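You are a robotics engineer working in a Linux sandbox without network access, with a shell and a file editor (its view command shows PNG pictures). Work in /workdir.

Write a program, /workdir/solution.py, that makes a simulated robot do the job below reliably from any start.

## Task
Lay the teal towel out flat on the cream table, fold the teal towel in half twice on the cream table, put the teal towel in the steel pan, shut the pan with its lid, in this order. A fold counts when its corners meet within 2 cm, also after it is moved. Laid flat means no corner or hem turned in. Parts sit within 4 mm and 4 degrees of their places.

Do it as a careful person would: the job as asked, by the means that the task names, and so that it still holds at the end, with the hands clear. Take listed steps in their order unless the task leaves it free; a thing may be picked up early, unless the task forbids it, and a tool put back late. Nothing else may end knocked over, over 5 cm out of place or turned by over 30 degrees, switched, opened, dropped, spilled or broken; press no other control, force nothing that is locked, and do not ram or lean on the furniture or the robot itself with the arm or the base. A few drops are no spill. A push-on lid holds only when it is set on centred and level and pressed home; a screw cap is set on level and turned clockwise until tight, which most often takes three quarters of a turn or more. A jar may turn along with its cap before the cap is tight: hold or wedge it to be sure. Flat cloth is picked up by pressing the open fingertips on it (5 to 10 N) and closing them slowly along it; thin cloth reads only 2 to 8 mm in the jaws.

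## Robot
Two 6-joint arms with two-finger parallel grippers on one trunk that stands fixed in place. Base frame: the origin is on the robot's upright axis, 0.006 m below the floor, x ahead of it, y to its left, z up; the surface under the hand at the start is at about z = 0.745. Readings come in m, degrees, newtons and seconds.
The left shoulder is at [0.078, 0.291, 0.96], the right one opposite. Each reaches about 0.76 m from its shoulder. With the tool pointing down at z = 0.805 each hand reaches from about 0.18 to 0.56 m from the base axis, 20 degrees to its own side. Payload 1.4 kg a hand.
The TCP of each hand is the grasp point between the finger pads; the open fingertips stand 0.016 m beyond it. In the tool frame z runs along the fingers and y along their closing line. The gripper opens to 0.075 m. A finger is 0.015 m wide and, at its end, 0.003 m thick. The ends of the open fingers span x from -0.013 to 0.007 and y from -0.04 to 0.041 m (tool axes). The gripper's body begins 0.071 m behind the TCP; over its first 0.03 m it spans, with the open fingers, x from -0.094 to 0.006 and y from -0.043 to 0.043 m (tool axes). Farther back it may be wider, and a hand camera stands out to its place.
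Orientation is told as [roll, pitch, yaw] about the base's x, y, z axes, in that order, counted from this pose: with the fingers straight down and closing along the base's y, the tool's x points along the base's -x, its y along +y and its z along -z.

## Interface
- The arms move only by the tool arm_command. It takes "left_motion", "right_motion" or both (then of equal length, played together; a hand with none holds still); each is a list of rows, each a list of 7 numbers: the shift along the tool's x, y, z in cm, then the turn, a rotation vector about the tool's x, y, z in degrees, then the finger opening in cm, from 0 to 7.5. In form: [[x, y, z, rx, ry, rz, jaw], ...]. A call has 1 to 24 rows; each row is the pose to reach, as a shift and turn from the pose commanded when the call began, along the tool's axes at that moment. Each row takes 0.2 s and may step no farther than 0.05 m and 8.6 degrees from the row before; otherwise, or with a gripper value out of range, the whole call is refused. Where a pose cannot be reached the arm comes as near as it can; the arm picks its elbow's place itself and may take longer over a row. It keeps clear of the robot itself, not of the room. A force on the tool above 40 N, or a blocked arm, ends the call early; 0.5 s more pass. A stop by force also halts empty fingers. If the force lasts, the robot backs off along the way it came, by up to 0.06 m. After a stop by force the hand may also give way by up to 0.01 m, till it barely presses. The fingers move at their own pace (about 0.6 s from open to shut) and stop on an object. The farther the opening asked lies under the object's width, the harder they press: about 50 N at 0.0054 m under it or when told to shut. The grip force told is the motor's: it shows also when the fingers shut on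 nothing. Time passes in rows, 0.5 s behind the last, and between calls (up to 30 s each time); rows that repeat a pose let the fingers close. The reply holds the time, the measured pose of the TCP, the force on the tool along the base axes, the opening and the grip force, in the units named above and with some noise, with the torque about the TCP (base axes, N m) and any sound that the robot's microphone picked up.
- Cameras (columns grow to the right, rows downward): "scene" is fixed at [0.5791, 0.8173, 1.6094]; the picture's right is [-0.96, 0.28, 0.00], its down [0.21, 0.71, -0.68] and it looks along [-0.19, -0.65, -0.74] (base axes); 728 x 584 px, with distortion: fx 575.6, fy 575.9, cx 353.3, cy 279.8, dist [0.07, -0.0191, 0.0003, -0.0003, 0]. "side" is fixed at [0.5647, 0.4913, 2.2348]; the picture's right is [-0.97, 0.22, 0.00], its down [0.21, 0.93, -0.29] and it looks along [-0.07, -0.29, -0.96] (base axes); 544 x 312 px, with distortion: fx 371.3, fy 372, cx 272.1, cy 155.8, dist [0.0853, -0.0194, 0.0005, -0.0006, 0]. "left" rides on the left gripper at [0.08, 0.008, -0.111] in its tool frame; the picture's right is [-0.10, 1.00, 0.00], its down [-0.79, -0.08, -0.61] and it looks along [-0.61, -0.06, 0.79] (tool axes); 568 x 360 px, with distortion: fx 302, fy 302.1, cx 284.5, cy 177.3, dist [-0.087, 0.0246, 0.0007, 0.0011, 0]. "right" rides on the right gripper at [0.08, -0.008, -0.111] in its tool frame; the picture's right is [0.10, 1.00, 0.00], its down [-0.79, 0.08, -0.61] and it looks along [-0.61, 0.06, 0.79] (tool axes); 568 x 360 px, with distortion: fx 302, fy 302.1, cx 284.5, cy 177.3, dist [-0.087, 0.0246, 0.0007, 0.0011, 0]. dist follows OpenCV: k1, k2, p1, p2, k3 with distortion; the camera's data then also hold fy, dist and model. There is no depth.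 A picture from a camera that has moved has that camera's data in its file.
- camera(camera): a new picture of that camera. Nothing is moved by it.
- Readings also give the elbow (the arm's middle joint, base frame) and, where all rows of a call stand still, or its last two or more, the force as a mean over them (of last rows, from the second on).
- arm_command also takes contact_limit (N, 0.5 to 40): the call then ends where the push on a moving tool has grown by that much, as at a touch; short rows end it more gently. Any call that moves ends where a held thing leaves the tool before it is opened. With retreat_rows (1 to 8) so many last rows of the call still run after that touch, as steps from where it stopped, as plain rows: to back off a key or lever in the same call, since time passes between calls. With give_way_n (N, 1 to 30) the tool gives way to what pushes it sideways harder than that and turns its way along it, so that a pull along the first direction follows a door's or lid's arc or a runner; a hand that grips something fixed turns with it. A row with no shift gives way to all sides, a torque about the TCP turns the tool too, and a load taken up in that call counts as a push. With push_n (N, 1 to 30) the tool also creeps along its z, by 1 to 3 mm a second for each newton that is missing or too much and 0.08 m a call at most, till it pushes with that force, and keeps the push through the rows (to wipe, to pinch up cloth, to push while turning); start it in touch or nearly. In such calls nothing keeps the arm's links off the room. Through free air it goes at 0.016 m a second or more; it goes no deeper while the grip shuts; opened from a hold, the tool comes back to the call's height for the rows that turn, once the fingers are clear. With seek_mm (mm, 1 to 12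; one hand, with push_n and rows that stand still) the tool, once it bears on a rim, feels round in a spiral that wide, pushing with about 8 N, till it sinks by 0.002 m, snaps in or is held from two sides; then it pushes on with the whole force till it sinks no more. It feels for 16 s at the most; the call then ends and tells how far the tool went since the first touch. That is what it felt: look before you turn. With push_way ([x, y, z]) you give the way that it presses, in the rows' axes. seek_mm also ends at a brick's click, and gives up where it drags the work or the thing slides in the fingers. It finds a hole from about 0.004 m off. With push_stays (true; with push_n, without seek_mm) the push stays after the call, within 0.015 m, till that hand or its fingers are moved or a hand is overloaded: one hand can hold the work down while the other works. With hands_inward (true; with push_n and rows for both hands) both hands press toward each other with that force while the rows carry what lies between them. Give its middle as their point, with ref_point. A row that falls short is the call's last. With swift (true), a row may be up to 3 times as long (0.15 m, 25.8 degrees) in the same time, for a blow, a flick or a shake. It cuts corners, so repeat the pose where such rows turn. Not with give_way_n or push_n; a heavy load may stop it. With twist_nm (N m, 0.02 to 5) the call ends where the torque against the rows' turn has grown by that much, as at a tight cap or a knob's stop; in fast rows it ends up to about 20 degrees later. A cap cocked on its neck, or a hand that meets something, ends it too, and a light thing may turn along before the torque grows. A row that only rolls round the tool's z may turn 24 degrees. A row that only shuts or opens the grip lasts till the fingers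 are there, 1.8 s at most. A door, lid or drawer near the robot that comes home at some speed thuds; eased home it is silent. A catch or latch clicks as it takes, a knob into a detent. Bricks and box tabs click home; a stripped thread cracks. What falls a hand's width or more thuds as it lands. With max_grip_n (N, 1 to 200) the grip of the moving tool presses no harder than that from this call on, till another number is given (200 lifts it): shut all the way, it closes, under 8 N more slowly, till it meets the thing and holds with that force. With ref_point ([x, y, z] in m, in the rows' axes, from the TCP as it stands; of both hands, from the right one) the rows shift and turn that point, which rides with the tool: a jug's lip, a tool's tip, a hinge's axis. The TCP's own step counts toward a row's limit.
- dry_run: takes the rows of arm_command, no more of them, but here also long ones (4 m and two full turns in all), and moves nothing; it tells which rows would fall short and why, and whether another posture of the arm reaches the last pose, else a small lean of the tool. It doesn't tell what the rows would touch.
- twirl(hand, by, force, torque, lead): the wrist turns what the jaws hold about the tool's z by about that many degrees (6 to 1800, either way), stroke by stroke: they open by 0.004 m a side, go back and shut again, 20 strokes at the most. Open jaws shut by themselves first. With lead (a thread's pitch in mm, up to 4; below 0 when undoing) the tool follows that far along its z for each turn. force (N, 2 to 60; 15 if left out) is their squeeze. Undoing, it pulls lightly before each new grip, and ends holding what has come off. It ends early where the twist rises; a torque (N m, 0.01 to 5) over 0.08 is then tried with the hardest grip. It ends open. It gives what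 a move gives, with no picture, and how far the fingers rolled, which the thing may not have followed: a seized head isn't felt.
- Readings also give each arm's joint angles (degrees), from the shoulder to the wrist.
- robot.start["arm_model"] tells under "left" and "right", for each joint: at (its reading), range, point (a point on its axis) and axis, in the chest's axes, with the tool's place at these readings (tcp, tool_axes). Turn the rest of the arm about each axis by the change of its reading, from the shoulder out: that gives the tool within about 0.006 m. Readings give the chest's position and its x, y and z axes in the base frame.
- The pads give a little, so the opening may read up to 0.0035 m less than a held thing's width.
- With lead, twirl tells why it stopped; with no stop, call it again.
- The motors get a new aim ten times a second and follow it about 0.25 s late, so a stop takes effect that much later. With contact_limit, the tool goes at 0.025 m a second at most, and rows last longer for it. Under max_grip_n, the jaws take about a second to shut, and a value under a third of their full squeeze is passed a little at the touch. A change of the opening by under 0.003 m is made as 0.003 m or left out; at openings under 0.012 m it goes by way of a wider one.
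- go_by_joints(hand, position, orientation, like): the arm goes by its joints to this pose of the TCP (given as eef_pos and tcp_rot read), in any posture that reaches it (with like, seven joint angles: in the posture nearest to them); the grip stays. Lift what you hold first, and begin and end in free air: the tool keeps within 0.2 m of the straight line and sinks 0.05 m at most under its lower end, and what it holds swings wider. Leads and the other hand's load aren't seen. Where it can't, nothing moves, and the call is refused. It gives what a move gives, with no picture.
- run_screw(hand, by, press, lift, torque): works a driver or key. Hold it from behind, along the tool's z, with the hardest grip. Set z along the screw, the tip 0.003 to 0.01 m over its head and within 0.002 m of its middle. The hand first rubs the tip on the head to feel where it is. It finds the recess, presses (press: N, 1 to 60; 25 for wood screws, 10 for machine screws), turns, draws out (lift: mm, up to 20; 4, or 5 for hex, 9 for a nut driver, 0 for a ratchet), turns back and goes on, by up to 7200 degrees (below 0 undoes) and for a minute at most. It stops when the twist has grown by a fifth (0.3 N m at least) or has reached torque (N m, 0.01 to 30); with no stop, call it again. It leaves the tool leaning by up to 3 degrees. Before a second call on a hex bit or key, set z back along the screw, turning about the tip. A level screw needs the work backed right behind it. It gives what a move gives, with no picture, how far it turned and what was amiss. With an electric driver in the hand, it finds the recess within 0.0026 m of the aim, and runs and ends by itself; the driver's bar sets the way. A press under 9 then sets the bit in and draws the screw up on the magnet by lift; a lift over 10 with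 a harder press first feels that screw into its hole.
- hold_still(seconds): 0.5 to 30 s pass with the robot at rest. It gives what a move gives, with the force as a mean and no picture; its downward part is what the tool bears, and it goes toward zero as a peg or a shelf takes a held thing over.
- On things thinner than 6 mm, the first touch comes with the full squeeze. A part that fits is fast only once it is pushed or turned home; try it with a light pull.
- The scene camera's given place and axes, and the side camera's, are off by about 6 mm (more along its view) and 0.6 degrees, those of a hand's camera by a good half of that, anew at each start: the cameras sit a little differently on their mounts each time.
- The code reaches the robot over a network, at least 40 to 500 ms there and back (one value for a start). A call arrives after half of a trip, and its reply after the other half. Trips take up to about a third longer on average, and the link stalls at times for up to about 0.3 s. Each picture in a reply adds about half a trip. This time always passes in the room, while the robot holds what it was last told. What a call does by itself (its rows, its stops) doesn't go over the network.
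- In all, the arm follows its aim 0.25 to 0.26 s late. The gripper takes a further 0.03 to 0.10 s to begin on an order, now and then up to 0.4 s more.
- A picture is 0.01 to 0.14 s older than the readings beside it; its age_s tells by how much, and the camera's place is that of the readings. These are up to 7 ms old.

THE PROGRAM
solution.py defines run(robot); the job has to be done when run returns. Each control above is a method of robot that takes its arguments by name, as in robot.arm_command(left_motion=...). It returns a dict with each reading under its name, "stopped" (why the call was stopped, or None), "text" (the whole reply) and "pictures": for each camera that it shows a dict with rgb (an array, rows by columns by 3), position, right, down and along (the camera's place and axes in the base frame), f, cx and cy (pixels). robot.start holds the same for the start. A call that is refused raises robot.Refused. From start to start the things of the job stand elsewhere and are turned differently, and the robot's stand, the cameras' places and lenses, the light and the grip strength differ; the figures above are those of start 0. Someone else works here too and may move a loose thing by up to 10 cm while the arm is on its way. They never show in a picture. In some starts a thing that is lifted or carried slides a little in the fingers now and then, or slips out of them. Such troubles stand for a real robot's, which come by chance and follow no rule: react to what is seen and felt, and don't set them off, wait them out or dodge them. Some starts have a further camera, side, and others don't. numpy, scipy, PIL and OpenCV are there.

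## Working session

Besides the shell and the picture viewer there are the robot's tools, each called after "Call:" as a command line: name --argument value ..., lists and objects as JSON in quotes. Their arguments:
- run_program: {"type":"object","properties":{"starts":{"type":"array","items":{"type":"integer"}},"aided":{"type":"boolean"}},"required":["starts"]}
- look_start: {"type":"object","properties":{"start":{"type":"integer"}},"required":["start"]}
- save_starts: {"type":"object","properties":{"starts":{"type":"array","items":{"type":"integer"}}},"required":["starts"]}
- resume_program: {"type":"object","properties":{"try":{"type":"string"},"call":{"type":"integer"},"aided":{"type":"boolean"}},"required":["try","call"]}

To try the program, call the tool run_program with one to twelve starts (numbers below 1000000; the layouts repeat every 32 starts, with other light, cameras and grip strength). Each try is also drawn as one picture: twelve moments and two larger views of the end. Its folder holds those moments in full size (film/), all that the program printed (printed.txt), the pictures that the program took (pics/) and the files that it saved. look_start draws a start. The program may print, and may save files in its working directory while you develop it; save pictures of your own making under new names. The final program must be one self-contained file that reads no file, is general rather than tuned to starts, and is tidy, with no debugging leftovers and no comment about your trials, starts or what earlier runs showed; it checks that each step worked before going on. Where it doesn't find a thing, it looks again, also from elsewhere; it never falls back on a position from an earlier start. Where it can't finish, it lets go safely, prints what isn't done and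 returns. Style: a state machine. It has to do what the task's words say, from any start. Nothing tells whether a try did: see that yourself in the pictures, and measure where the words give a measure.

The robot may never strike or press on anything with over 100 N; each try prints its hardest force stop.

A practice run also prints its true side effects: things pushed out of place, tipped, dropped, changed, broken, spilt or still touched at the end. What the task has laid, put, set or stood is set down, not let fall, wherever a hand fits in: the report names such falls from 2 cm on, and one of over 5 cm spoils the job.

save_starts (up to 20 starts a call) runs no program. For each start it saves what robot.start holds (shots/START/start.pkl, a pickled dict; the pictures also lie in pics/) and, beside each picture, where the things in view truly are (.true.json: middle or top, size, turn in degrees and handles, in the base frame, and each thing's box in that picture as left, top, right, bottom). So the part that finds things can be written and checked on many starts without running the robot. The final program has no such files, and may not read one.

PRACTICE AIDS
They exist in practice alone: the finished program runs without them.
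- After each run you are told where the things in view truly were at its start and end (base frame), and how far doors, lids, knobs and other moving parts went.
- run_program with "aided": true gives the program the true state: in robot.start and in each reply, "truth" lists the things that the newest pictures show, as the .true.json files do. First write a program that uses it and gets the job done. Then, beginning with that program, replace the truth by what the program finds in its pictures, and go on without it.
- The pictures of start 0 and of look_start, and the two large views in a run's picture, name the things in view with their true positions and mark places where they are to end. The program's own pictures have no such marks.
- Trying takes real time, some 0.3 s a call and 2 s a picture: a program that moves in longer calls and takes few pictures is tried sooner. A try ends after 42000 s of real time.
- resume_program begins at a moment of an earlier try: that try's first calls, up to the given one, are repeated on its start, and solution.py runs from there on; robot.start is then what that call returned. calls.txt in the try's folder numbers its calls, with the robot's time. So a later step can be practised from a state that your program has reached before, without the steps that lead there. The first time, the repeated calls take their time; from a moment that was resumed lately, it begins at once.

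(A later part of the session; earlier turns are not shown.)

```bash
cd /workdir && wc -l src/*.py && cat src/80_job.py
```

```text
    24 src/00_head.py
   198 src/10_geometry.py
    94 src/20_camera.py
   208 src/30_rigid.py
    62 src/32_table.py
   119 src/35_outline.py
    53 src/37_stack.py
    90 src/40_calibration.py
   236 src/50_body.py
   220 src/60_world.py
   248 src/70_cloth.py
   134 src/72_bundle.py
   288 src/75_lid.py
   559 src/80_job.py
  2533 total


# ---------------------------------------------------------------- the job

class State(Enum):
    CALIBRATE = auto()
    CLEAR_SITE = auto()
    INSPECT = auto()
    GRAB = auto()
    TAKE_TAIL = auto()
    HAND_OVER = auto()
    STRETCH = auto()
    TAKE_FLAP = auto()
    TAKE_HEM = auto()
    LAY_OUT = auto()
    SMOOTH = auto()
    FOLD_ONCE = auto()
    UNFOLD = auto()
    FOLD_AGAIN = auto()
    CHECK_FOLD = auto()
    DRAG_NEAR = auto()
    STOW = auto()
    CHECK_PAN = auto()
    FETCH_LID = auto()
    SHUT_PAN = auto()
    CHECK_LID = auto()
    FREE_LID = auto()
    RECOVER = auto()
    GIVE_UP = auto()
    DONE = auto()


class Job:
    """The state machine. Each state is the method of its name, which gives the next state."""

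    MOST_VISITS, MOST_SECONDS = 120, 7000
    MOST_OFFSET, MOST_SPREAD = 0.0145, 0.018  # between corners, after the first and after the second fold
    LEAST_HANG, DIAGONAL_HANG = 0.27, 0.445

    def __init__(self, robot):
        self.body = Body(robot)
        self.scene = Scene(self.body)
        self.hands = Hands(self.body, self.scene)
        self.bundle = Bundle(self.body, self.scene, self.hands)
        self.lid = Lid(self.body, self.scene, self.hands)
        self.state = State.CALIBRATE
        self.visits = Counter()
        self.failures = []        # the states that have failed since the last fold, in their order
        self.site = None          # where the towel is worked on
        self.shape = None         # the towel as it was last inspected
        self.folds = 0            # how many folds it should have
        self.holder = None        # the hand that has held it longer
        self.hang = 0.0           # how far it hung from that hand
        self.tails = 0            # how many lowest corners were taken since it was picked up
        self.hems = []            # the long sides by which it has been laid out: 1 the far one, -1 the near one
        self.end = -1             # at which end the four corners were brought together: 1 the left one, -1 the right one
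        self.laid = None          # the place of the twice folded towel; its x axis points to the side with the hems
        self.missed = []          # where the towel was last tried to be picked up
        self.smoothed = self.stowed = False

    def run(self):
        while self.state is not State.DONE:
            self.visits[self.state] += 1
            if self.visits[self.state] > self.MOST_VISITS or self.body.readings["t"] > self.MOST_SECONDS + 1000 * self.stowed:
                self.state = State.GIVE_UP
            try:
                self.state = getattr(self, self.state.name.lower())()
            except StepFailed as failure:
                print(f"{self.state.name}: {failure}")
                self.failures.append(self.state)
                self.state = State.RECOVER

    # ---- helpers

    def both(self, *steps, aside=0.0):
        """Ways for both hands from steps of (x on the site, height, span between the hands), no farther than they reach."""
        def places(x, height, span):
            pair = {hand: self.site.to_base([x, aside + SIDE[hand] * span / 2, height]) for hand in HANDS}
            too_far = x > -0.1 and any(length(pair[hand] - SHOULDER[hand]) > 0.71 for hand in HANDS)
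            return places(x - 0.01, height, span) if too_far else pair

        return {hand: np.array([places(*step)[hand] for step in steps]) for hand in HANDS}

    def pointing(self, degrees):
        """Yaws that make held corners point outward, by that angle from straight ahead."""
        return {hand: self.site.yaw + SIDE[hand] * degrees * DEG + self.hands.corner_yaw[hand] for hand in HANDS}

    def outline(self, pictures, height, whole=False):
        return Outline(pictures, self.scene.table_z + height, self.site.p, 0.65, whole)

    def side_view(self, hand, stack):
        """The same layers as seen from low down beyond their end, where the lowest one shows; None if they can't be."""
        picture = self.scene.low_view(hand, stack.corner, stack.out)
        with suppress(StepFailed):
            return picture and Stack(picture, self.scene.table_z + 0.003, stack.corner, stack.out, stack.side)

    def pair_middle(self, hand, corner, out, side, radius=0.05):
        """The outer of two corners that the first fold has brought together, and how far inward of it their middle is."""
        above = Stack(self.scene.close_view(hand, corner), self.scene.table_z + 0.008, corner, out, side, radius)
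        corner, offset, low = above.corner, np.ptp(above.corners(0.024) @ side), self.side_view(hand, above)
        dbg_pair(above.corner, out, side, offset, low and low.notch())
        if low:
            corner, offset = corner + side * ((low.corner - corner) @ side) / 2, max(offset, low.notch())
        if offset > self.MOST_OFFSET:
            raise StepFailed("the corners of the first fold don't meet")
        return corner, offset / 2

    def corners_meet(self, shape, hand, in_pan=False):
        """Whether all layers of the twice folded towel end together, beside its last crease and at its open corner."""
        def stack_at(end, slant):
            corner, out = shape.corners[1, end], end * shape.along
            picture = self.scene.close_view(hand, corner, slant * out + 0.1 * shape.across)
            return Stack(picture, self.scene.table_z + 0.018, corner, out, shape.across)

        crease, stack = stack_at(-self.end, 0.0), stack_at(self.end, 0.25)
        low = None if in_pan else self.side_view(hand, stack)
        dbg_stack(spread(stack.corners()), shape, self.end, stack.notch(), low and low.notch(), spread(crease.corners()))
        return spread(crease.corners()) < 0.024 and spread(stack.corners()) < self.MOST_SPREAD and (low or stack).notch() < 0.016

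    def pinch_hem(self, hem):
        """Pinch both corners of a long side."""
        self.hems.append(hem)
        for hand in HANDS:
            out = unit(hem * self.shape.across + SIDE[hand] * self.shape.along)
            self.hands.pinch_tip(hand, self.shape.corners[hem, SIDE[hand]], out)

    def begin_anew(self):
        self.folds, self.hems = 0, []
        return State.INSPECT

    def hanging_length(self, hand):
        """How far the towel hangs down from a hand, as the other hand sees it; the scene camera adds depth."""
        body, tip, other = self.body, self.body.tip(hand), OTHER[hand]
        body.travel({other: np.r_[bearing(tip - SHOULDER[other]), WATCHING]}, JAW_OPEN)
        body.wait(1.0)
        pictures, grid = [body.look(name) for name in ("scene", other)], plan_grid(tip, 0, 0.12, 0.008)
        depth = (grid - tip[:2]) @ unit((tip - pictures[1].camera.p)[:2])
        for drop in np.arange(0.52, 0.15, -0.005):
            afar, close = (sample(p.towel, p.project(at_height(grid, tip[2] - drop))) > 0 for p in pictures)
            if np.sum(close & (afar & (depth < 0.06) | (np.abs(depth + 0.03) < 0.01))) >= 4:
                dbg("hang", mm(drop), mm(tip - true_corners()[true_corners()[:, 2].argmin()]))
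                return max(drop, self.LEAST_HANG)
        return self.LEAST_HANG

    # ---- states: getting ready

    def calibrate(self):
        self.scene.calibrate()
        return State.CLEAR_SITE

    def clear_site(self):
        """Choose where to work, and move the lid aside if it is in the way."""
        scene = self.scene
        picture = scene.overview((scene.places["lid"].p + scene.places["pan"].p) / 2)
        self.site = choose_site(scene.table, scene.places["pan"])
        move = self.lid.plan_parking(self.site, self.outline([picture], 0.025, whole=True))
        if move is None:
            return State.INSPECT
        self.lid.shift(move)
        return State.CLEAR_SITE

    def inspect(self):
        """See how the towel lies, and decide from that what comes next."""
        scene, site = self.scene, self.site
        pictures = [scene.overview(site.p)]
        if self.folds < 2:
            pictures += [scene.view(hand, site.to_base([-0.03, SIDE[hand] * 0.14, 0]), 0.4) for hand in HANDS]
        else:
            pictures += [scene.view("right", self.laid.p, 0.4)]

        def shape_seen(beside=None):
            return Shape(scene.survey(pictures, CLOTH / 2 * 2 ** self.folds, site.p, beside), site.yaw)

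        self.shape = shape = shape_seen(scene.places["pan"] if self.folds or self.hems else None)
        dbg_shape(shape)
        self.folds = next((folds for folds in range(self.folds, 0, -1) if shape.is_neat(folds)), 0)
        if self.folds == 2:
            return State.CHECK_FOLD
        if self.folds == 1:
            return State.UNFOLD if State.FOLD_AGAIN in self.failures else State.FOLD_AGAIN
        if length(choose_site(scene.table, scene.places["pan"]).p - site.p) > 0.025:
            return State.CLEAR_SITE
        if abs(shape.yaw - site.yaw) < 20 * DEG:
            if not self.smoothed and shape.outline.area > 0.112 and min(shape.widths) < 0.285:
                return State.SMOOTH
            if shape.is_neat(0):
                return State.FOLD_ONCE
        if abs(shape.yaw - site.yaw) < 45 * DEG and shape.open_hem(self.hems):
            return State.TAKE_HEM
        self.shape = shape_seen()
        return State.GRAB

    # ---- states: spreading the towel

    def grab(self):
        """Pinch the heap where it sticks out and a hand gets at it easily; failing that, anywhere."""
        outline, hands = self.shape.outline, self.hands
        tips = [outline.tip(heading(angle)) for angle in np.arange(0, 360, 30) * DEG]
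        inner = [(spot, None) for spot in outline.cells[::len(outline.cells) // 40 + 1] if outline.angle_at(spot, 0.025) > 6]

        def cost(option):
            hand, (spot, out) = option
            crowding = max(0.0, 0.06 - abs(outside(self.scene.places["pan"], OUTER_HALF, spot)))
            overhang = max(0.0, outside(self.scene.table, TABLE_HALF, spot) + 0.02)
            return (0.1 * outline.angle_at(spot) + (out is None) + abs(length(spot - SHOULDER[hand][:2]) - 0.36)
                    + 5 * (crowding + overhang + max(0.0, 0.26 - spot[0]))
                    + 0.6 * sum(length(spot - tried) < 0.05 for tried in self.missed))

        for hand, (spot, out) in sorted(itertools.product(HANDS, tips + inner), key=cost):
            if hands.gets_at(hand, spot if out is None else spot - 0.04 * out):
                self.missed.append(spot)
                self.body.travel({OTHER[hand]: rest_posture(OTHER[hand], 10 * DEG)})
                if out is None:
                    hands.pinch_spot(hand, spot)
                else:
                    hands.pinch_tip(hand, spot, out)
                self.holder, self.tails, self.missed, self.hems = hand, 0, [], []
                return State.TAKE_TAIL
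        raise StepFailed("the towel is out of reach")

    def take_tail(self):
        """Let the towel hang, trail its lowest corner out on the table, and pinch that with the other hand."""
        body, hands, site, hand, other = self.body, self.hands, self.site, self.holder, OTHER[self.holder]
        side, shoulder = SIDE[hand], SHOULDER[hand][:2]
        homeward = np.clip(-side * site.p[1] - 0.03, 0, 0.12)
        start, end = site.to_base([[-0.04, side * (y + homeward), 0] for y in (-0.17, 0.2)])[:, :2]
        start = shoulder + (start - shoulder) * min(1.0, 0.6 / length(start - shoulder))
        way, middle = unit(end - start), 0.65 * start + 0.35 * end
        hands.carry({hand: [body.tip(hand) + UP * 0.05] + [at_height(middle, site.p[2] + z) for z in (0.36, 0.57)]},
                    0.5, self.pointing(135))
        self.hang = self.hanging_length(hand)
        body.travel({other: rest_posture(other, 15 * DEG)})
        travel = np.linspace(0, length(end - start), 4)
        heights = np.sqrt(np.maximum((self.hang + np.array([0.04, -0.03, -0.035, -0.035])) ** 2 - travel ** 2, 0.12 ** 2))
        path = np.column_stack([start + travel[:, None] * way, site.p[2] + heights])
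        hands.carry({hand: np.vstack([path, at_height(end, site.p[2] + min(heights[-1], 0.19))])}, 0.6)

        def tail():
            return self.outline([self.scene.view(other, start + 0.08 * way, 0.33)], CLOTH, whole=True).tip(-way)

        self.tails += 1
        if self.hang > self.DIAGONAL_HANG or self.tails > 1:
            tip, out = tail()
            if length(tip - end) > 0.27:
                hands.pinch_lone_tip(other, tip, out)
                return State.STRETCH
        hands.carry({hand: [at_height(end + 0.02 * way, site.p[2] + 0.035)]})
        hands.let_go({hand: UP * 0.12})
        body.travel({hand: rest_posture(hand, 15 * DEG)}, JAW_OPEN)
        hands.pinch_lone_tip(other, *tail())
        self.holder = other
        return State.TAKE_TAIL

    def hand_over(self):
        """Go on with the corner just taken, and give up the older grip."""
        old, new = self.holder, OTHER[self.holder]
        side = SIDE[old]
        self.hands.carry({new: self.site.to_base([[-0.04, -side * 0.05, 0.36]]),
                          old: self.site.to_base([[-0.04, side * 0.15, 0.36 - 0.4 * self.hang]])}, yaws=self.pointing(135))
        self.hands.let_go({old: self.site.axes @ [0, side * 0.09, 0.03]})
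        self.body.travel({old: rest_posture(old, 10 * DEG)}, JAW_OPEN)
        self.holder = new
        return State.TAKE_TAIL

    def stretch(self):
        """Pull the towel taut between the hands: the span tells whether they hold opposite corners."""
        self.hands.carry(self.both((-0.06, 0.28, 0.3), (-0.11, 0.3, 0.36)), yaws=self.pointing(110))
        span = self.hands.tighten(0.55)
        dbg("span", span)
        if span > 0.465:
            return State.TAKE_FLAP
        if self.tails < 5:
            return State.HAND_OVER
        raise StepFailed("the hands don't get hold of opposite corners")

    def take_flap(self):
        """Lay the towel down along its diagonal, and move one hand to the corner of the half that lies on top."""
        body, site = self.body, self.site
        span = length(body.tip("left") - body.tip("right"))
        self.hands.carry(self.both((-0.13, 0.25, span), (-0.03, 0.18, span), (0.14, 0.04, span)))
        pictures = [body.look(name) for name in HANDS + ("scene",)]
        outline, ends = self.outline(pictures, CLOTH), {hand: body.tip(hand)[:2] for hand in HANDS}
        along = unit(ends["left"] - ends["right"])
        outs = {hand: unit(leftward(along) + SIDE[hand] * 0.25 * along) for hand in HANDS}
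        tips = {hand: sum(ends.values()) / 2 + 0.185 * leftward(along) + SIDE[hand] * 0.097 * along for hand in HANDS}
        for hand in HANDS:
            with suppress(StepFailed):
                corner = outline.corner(outs[hand], tips[hand], 0.08)
                if np.all(length(outline.cut_off - corner) > 0.012):
                    tips[hand] = corner

        def contrast(hand):
            way = unit(ends[OTHER[hand]] - SIDE[hand] * 0.03 * along - tips[hand])
            return sum(hem_contrast(p, site.p[2] + 1.5 * CLOTH, tips[hand] + 0.14 * way, tips[hand] + 0.24 * way) for p in pictures)

        hand = max(HANDS, key=contrast)
        dbg("contrast", np.array([contrast(h) for h in HANDS], float))
        self.hands.let_go({hand: site.axes @ [0, SIDE[hand] * 0.03, 0.1]})
        self.hands.pinch_tip(hand, tips[hand], outs[hand])
        self.hems = [-1]
        return State.LAY_OUT

    def take_hem(self):
        self.pinch_hem(self.shape.open_hem(self.hems))
        return State.LAY_OUT

    def lay_out(self):
        """Let the towel hang from a long side, draw it out over the table, and smooth the held corners."""
        hands, hem = self.hands, self.hems[-1]
        hands.carry(self.both((0, 0.2, 0.31), (0.03 - 0.14 * hem, 0.34, 0.33)), 0.6, self.pointing(90 - 45 * hem))
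        span = hands.tighten(0.47)
        dbg("span", span)
        if not 0.33 < span < 0.43:
            raise StepFailed("the hands don't hold a long side")
        steps = ((-0.21, 0.3), (-0.2, 0.26), (-0.12, 0.23), (-0.02, 0.185), (0.075, 0.1), (0.15, 0.02))
        hands.carry(self.both(*[(0.035 + x * hem, height, span) for x, height in steps]), 0.5)
        hands.put_down({hand: (self.site.axes @ [hem * 0.03, SIDE[hand] * 0.025, 0])[:2] for hand in HANDS})
        self.smoothed = False
        return State.INSPECT

    def smooth(self):
        """Draw the corners of one long side outward, which takes the last ridges out."""
        shape = self.shape
        side = 1 if self.site.from_base(at_height(shape.centre, 0))[0] < 0.01 else -1
        self.hands.smooth({hand: shape.corners[side, SIDE[hand]] - 0.022 * (side * shape.across + SIDE[hand] * shape.along) for hand in HANDS},
                          {hand: 0.035 * side * shape.across + 0.012 * SIDE[hand] * shape.along for hand in HANDS})
        self.smoothed = True
        return State.INSPECT

    # ---- states: folding

    def fold_once(self):
        """Lift the towel by the middles of its short sides, so that it hangs doubled, and draw it down on the table."""
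        body, hands, site, corners = self.body, self.hands, self.site, self.shape.corners
        for hand in HANDS:
            hands.pinch_middle(hand, corners[-1, SIDE[hand]], corners[1, SIDE[hand]])
        span = length(body.tip("left") - body.tip("right"))
        room = {name: outside(place, OUTER_HALF, border(site.p, site.yaw, TOWEL_HALF)).min()
                for name, place in self.scene.places.items()}
        aside = -max(0.0, min(0.065 - room["lid"], room["pan"] - 0.012)) if site.p[1] > -0.05 else max(0.0, room["lid"] - 0.01)
        hands.carry(self.both((0.02, 0.12, span), (0.07, 0.2, span), aside=aside), 0.5,
                    {hand: site.yaw - SIDE[hand] * np.pi / 2 for hand in HANDS})
        span = hands.tighten(0.46)
        # While the hems land, the fingers point ahead; else the upper layer, on the inside of the bend, comes out longer.
        steps = np.array([(0.14, 0.17, 80), (0.13, 0.14, 80), (0.06, 0.112, 80), (0.01, 0.075, 65), (-0.04, 0.035, 45), (-0.09, 0.02, 28)])
        nearer = np.clip(site.p[0] - 0.415, 0, 0.05)
        hands.carry(self.both(*[(x - nearer, height, span) for x, height, _ in steps], aside=aside), 0.4,
                    tipping=np.outer(steps[:, 2] * DEG, -site.axes[:, 1]))
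        body.move({hand: [(None, 0.025), (None, 0.04)] + [(body.aimed_pose(hand).shifted(site.axes @ [x, SIDE[hand] * 0.005, z]), 0.04)
                                                          for x, z in ((-0.008, 0.02), (-0.008, 0.05), (0.02, 0.12))] for hand in HANDS}, 0.4)
        self.folds, self.failures, self.hems = 1, [], []
        return State.INSPECT

    def unfold(self):
        """Pinch the corners of the upper layer alone, to lay the doubled towel out again."""
        self.folds, self.hems = 0, []
        self.pinch_hem(1)
        if max(map(self.body.opening, HANDS)) > Hands.THICK:
            raise StepFailed("the lower layer came along")
        return State.LAY_OUT

    def plan_second_fold(self):
        """The grip, how far it drags the towel so that the hands can work at the other end, and its tilt there."""
        hands, corners, options = self.hands, self.shape.corners, []
        stower, sweep = self.bundle.stower(), (0.032, 0.027, 0.022)[self.visits[State.FOLD_AGAIN] % 3]
        for hand, lean in itertools.product(HANDS, (0, 6, -6, 12, 20)):
            grip = EndGrip(hand, int(SIDE[hand]), lean * DEG, sweep)
            out = unit(corners[1, grip.end] - corners[1, -grip.end])
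            inward = grip.end * leftward(out)
            if hands.can_take(grip, corners[1, grip.end] + inward * grip.FROM_CORNER, out):
                for drag in np.arange(0.03, 0.36, 0.01):
                    corner = corners[1, -grip.end] + out * drag
                    crease = corner + out * TOWEL_HALF[1] + np.outer(np.linspace(0, TOWEL_HALF[0], 8), inward)
                    room = min(outside(place, OUTER_HALF, crease).min() for place in self.scene.places.values())
                    cost = 1.5 * abs(lean) + 600 * max(0.0, 0.012 - room) + 10 * drag
                    options += [(cost + (tilt + 40) ** 2 / 35 + 12 * (taker != stower), grip, out, inward, corner, tilt, taker)
                                for tilt in range(-40, -9, 5) for taker in (stower, hand)]
        for _, grip, out, inward, corner, tilt, taker in sorted(options, key=lambda option: option[0]):
            place = level_pose(corner + TOWEL_HALF / 2 @ [inward, out] + 0.015 * unit(corner - SHOULDER[taker][:2]), self.scene.table_z, bearing(-inward))
            if (hands.can_lay(grip, corner + inward * grip.FROM_CORNER - 0.005 * out, 0.024, bearing(out), tilt)
                    and any(self.bundle.grips(taker, -grip.end, place))):
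                return grip, out, corner, tilt
        raise StepFailed("the towel lies out of reach for the second fold")

    def fold_again(self):
        """Lay one end of the doubled towel on the other, which the free hand watches."""
        body, scene, hands, corners = self.body, self.scene, self.hands, self.shape.corners
        grip, out, target, tilt = self.plan_second_fold()
        hand, other, inward, angle = grip.hand, OTHER[grip.hand], grip.end * leftward(out), bearing(out)

        def lower_corner(near):
            return self.outline([scene.without_walls(body.look(other))], 1.5 * CLOTH).corner(-out - inward, near, 0.11)

        corner, upper_middle = self.pair_middle(hand, corners[1, grip.end], out, -inward)
        scene.view(other, corners[1, -grip.end] + 0.03 * out, 0.3)
        corner, edge = hands.take_end(grip, corner, out)
        dbg_held(hand, out)
        # How far the other end follows a short pull tells how deep the fingers hold the towel.
        before, start = lower_corner(corners[1, -grip.end]), body.tip(hand)[:2]
        taut = (start + out * 0.04, 0.02, angle, grip.TILT)
        hands.carry_end(grip, [(start, 0.025, angle, grip.TILT), taut], 0.5)
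        depth = (edge + lower_corner(before) - before - body.tip(hand)[:2]) @ out
        dbg("fold2", hand, round(grip.lean / DEG), tilt, mm(target), "depth", mm(depth), "aside", mm((start - corner) @ inward), "open", body.opening(hand))
        if not 0.007 < depth < 0.0215:
            hands.drop_end(hand, out)
            raise StepFailed("the fingers hold too much or too little of the end")
        top = (target + inward * grip.FROM_CORNER + out * 0.3, 0.21, angle, 0)
        hands.carry_end(grip, [taut, (0.7 * taut[0] + 0.3 * top[0], 0.11, angle, 20), top], 0.5)
        target, lower_middle = self.pair_middle(other, target, -out, -inward, 0.11)
        body.travel({other: rest_posture(other, 10 * DEG)})
        goal = target + inward * ((start - corner) @ inward + lower_middle - upper_middle + 0.004) + out * (depth - 0.013)
        hands.carry_end(grip, [top] + [(goal + out * way, height, angle, share * tilt) for way, height, share in
                                       ((0.128, 0.14, 0.6), (0.048, 0.07, 1), (0.013, 0.04, 1), (0, 0.024, 1))], 0.4)
        dbg_held(hand, out)
        hands.release(hand, -out, ((0, 0.01), (0, 0.01), (0.02, 0.014), (0.025, 0.08)), 0.03)
        self.folds, self.failures, self.end = 2, [], -grip.end
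        self.laid = level_pose(target + TOWEL_HALF / 2 @ [inward, out], scene.table_z, bearing(-inward))
        return State.INSPECT

    def check_fold(self):
        shape = self.shape
        centre = shape.corners[1, self.end] - TOWEL_HALF / 2 @ [shape.across, self.end * shape.along]
        self.laid = level_pose(centre, self.scene.table_z, shape.yaw)
        return State.STOW if self.corners_meet(shape, HANDS[self.end < 0]) else self.begin_anew()

    # ---- states: the pan

    def drag_near(self):
        """Draw the folded towel to where the hand that can reach the pan gets at it."""
        grip, goal = self.bundle.plan_drag(self.end, self.laid)
        dbg("drag", grip, mm(goal.p - self.laid.p), round(goal.yaw / DEG))
        self.bundle.drag(grip, self.laid, goal)
        self.laid = goal
        return State.INSPECT

    def stow(self):
        """Carry the folded towel by its open corner, and lay it down along the pan."""
        bundle = self.bundle
        self.scene.find("pan")
        plan = bundle.plan(bundle.grips(bundle.stower(), self.end, self.laid))
        if plan is None:
            return State.DRAG_NEAR
        grip, goal, poses = plan
        dbg("stow", grip, mm(goal.p), round(goal.yaw / DEG), round(bundle.landing(grip, goal)[0]))
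        place = bundle.take(grip, self.laid)
        self.folds = 0
        bundle.lift(grip, place, poses[0])
        if self.scene.has_moved("pan"):
            plan = bundle.plan([grip])
            if plan is None:
                raise StepFailed("the pan has been moved")
            _, goal, poses = plan
        bundle.lay(grip.hand, poses)
        dbg_end("off", grip, goal)
        self.laid, self.folds = goal, 2
        return State.CHECK_PAN

    def check_pan(self):
        """All of the towel has to lie inside the pan, still folded."""
        scene = self.scene
        pan = scene.find("pan")
        pictures = [scene.without_walls(scene.view("right", pan.p + self.laid.axes[:, 0] * x, 0.42)) for x in (-0.05, 0.06)]
        shape = Shape(self.outline(pictures, 2 * CLOTH), self.laid.yaw)
        dbg_shape(shape)
        dbg("inpan", mm(self.laid.from_base(at_height(shape.centre, 0))[:2] * [1, self.end]), round(wrap(shape.yaw - self.laid.yaw) / DEG) * self.end, len(shape.outline.cut_off))
        self.stowed = outside(pan, OUTER_HALF, shape.outline.cells).max() < 0 and 0.024 < shape.outline.area < 0.038 and self.corners_meet(shape, "right", True)
        return State.FETCH_LID if self.stowed else self.begin_anew()

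    def fetch_lid(self):
        """Bring the lid to where one hand can take it to the pan with ease."""
        self.scene.find("lid")
        direct = self.lid.plan_to_pan()
        if direct and (direct.cost < 0.8 or direct.hand == self.scene.nearer_hand(direct.goal.p)):
            return State.SHUT_PAN
        self.lid.shift(self.lid.plan_relay())
        return State.FETCH_LID

    def shut_pan(self):
        self.body.travel({"left": rest_posture("left", 30 * DEG)})
        self.scene.find("pan")
        move = self.lid.plan_to_pan()
        if move is None:
            return State.FETCH_LID
        self.lid.shut(move)
        return State.CHECK_LID

    def check_lid(self):
        """The lid was felt to sink home; see that it has stayed there, and take the hands clear."""
        knob = self.lid.knob_over_pan()
        dbg_final()
        if knob is not None and length((knob - self.scene.places["pan"].p)[:2]) > 0.025:
            return State.FREE_LID
        for hand in HANDS:
            self.body.draw_in(hand)
        return State.DONE

    def free_lid(self):
        """If the lid has come to lie on the pan without being seated, take it back to the table."""
        knob = None if self.lid.lies_on_table() else self.lid.knob_over_pan()
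        if knob is not None:
            pan = self.scene.places["pan"].p
            self.lid.take_off(knob, pan + 0.39 * unit(at_height([0.4, 0.1] - pan[:2], 0)))
        return State.FETCH_LID

    # ---- states: when something went wrong

    def recover(self):
        """Put down what is held, draw the arms in, and go on from what has been done so far."""
        self.free_hands()
        if self.scene.table is None:
            return State.CALIBRATE
        if self.stowed:
            return State.FREE_LID
        failed = self.failures[-1]
        if self.failures.count(failed) % 3 == 0:
            self.begin_anew()
        if self.folds == 0:
            return State.CLEAR_SITE
        return failed if failed is State.CHECK_PAN else State.INSPECT

    def give_up(self):
        self.free_hands()
        steps = ("lay the towel out flat and fold it", "fold it again", "put it in the pan", "shut the pan")
        print("Not done: " + "; ".join(steps[self.folds + self.stowed:]))
        return State.DONE

    def free_hands(self):
        """First the empty hands, so that they are out of the way of the others."""
        body = self.body
        holding = [hand for hand in HANDS if body.holds(hand)]
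        self.withdraw([hand for hand in HANDS if hand not in holding])
        with suppress(StepFailed):
            if holding and body.opening(holding[0]) > Lid.KNOB_WIDTHS[0]:
                self.lid.put_back(holding[0])
            elif holding:
                self.put_back(holding)
        self.withdraw(holding)

    def raised(self, hand, height):
        """The place of the fingertips, if they rise to at least that height."""
        tip = self.body.tip(hand)
        return at_height(tip, max(tip[2], self.scene.table_z + height))

    def withdraw(self, hands):
        for hand in hands:
            with suppress(StepFailed):
                self.hands.let_go({hand: self.raised(hand, 0.16) - self.body.tip(hand)})
        for hand in hands:
            self.body.draw_in(hand)

    def put_back(self, holding):
        """Lay the towel down on the site."""
        ways = self.both(*(((0, 0.45, -0.2), (0, 0.03, 0.26)) if len(holding) == 1 else
                           ((-0.02, 0.3, 0.24), (0.02, 0.03, 0.24))))
        self.hands.carry({hand: np.vstack([self.raised(hand, 0.1), ways[hand]]) for hand in holding}, 0.5)


def run(robot):
    Job(robot).run()
```

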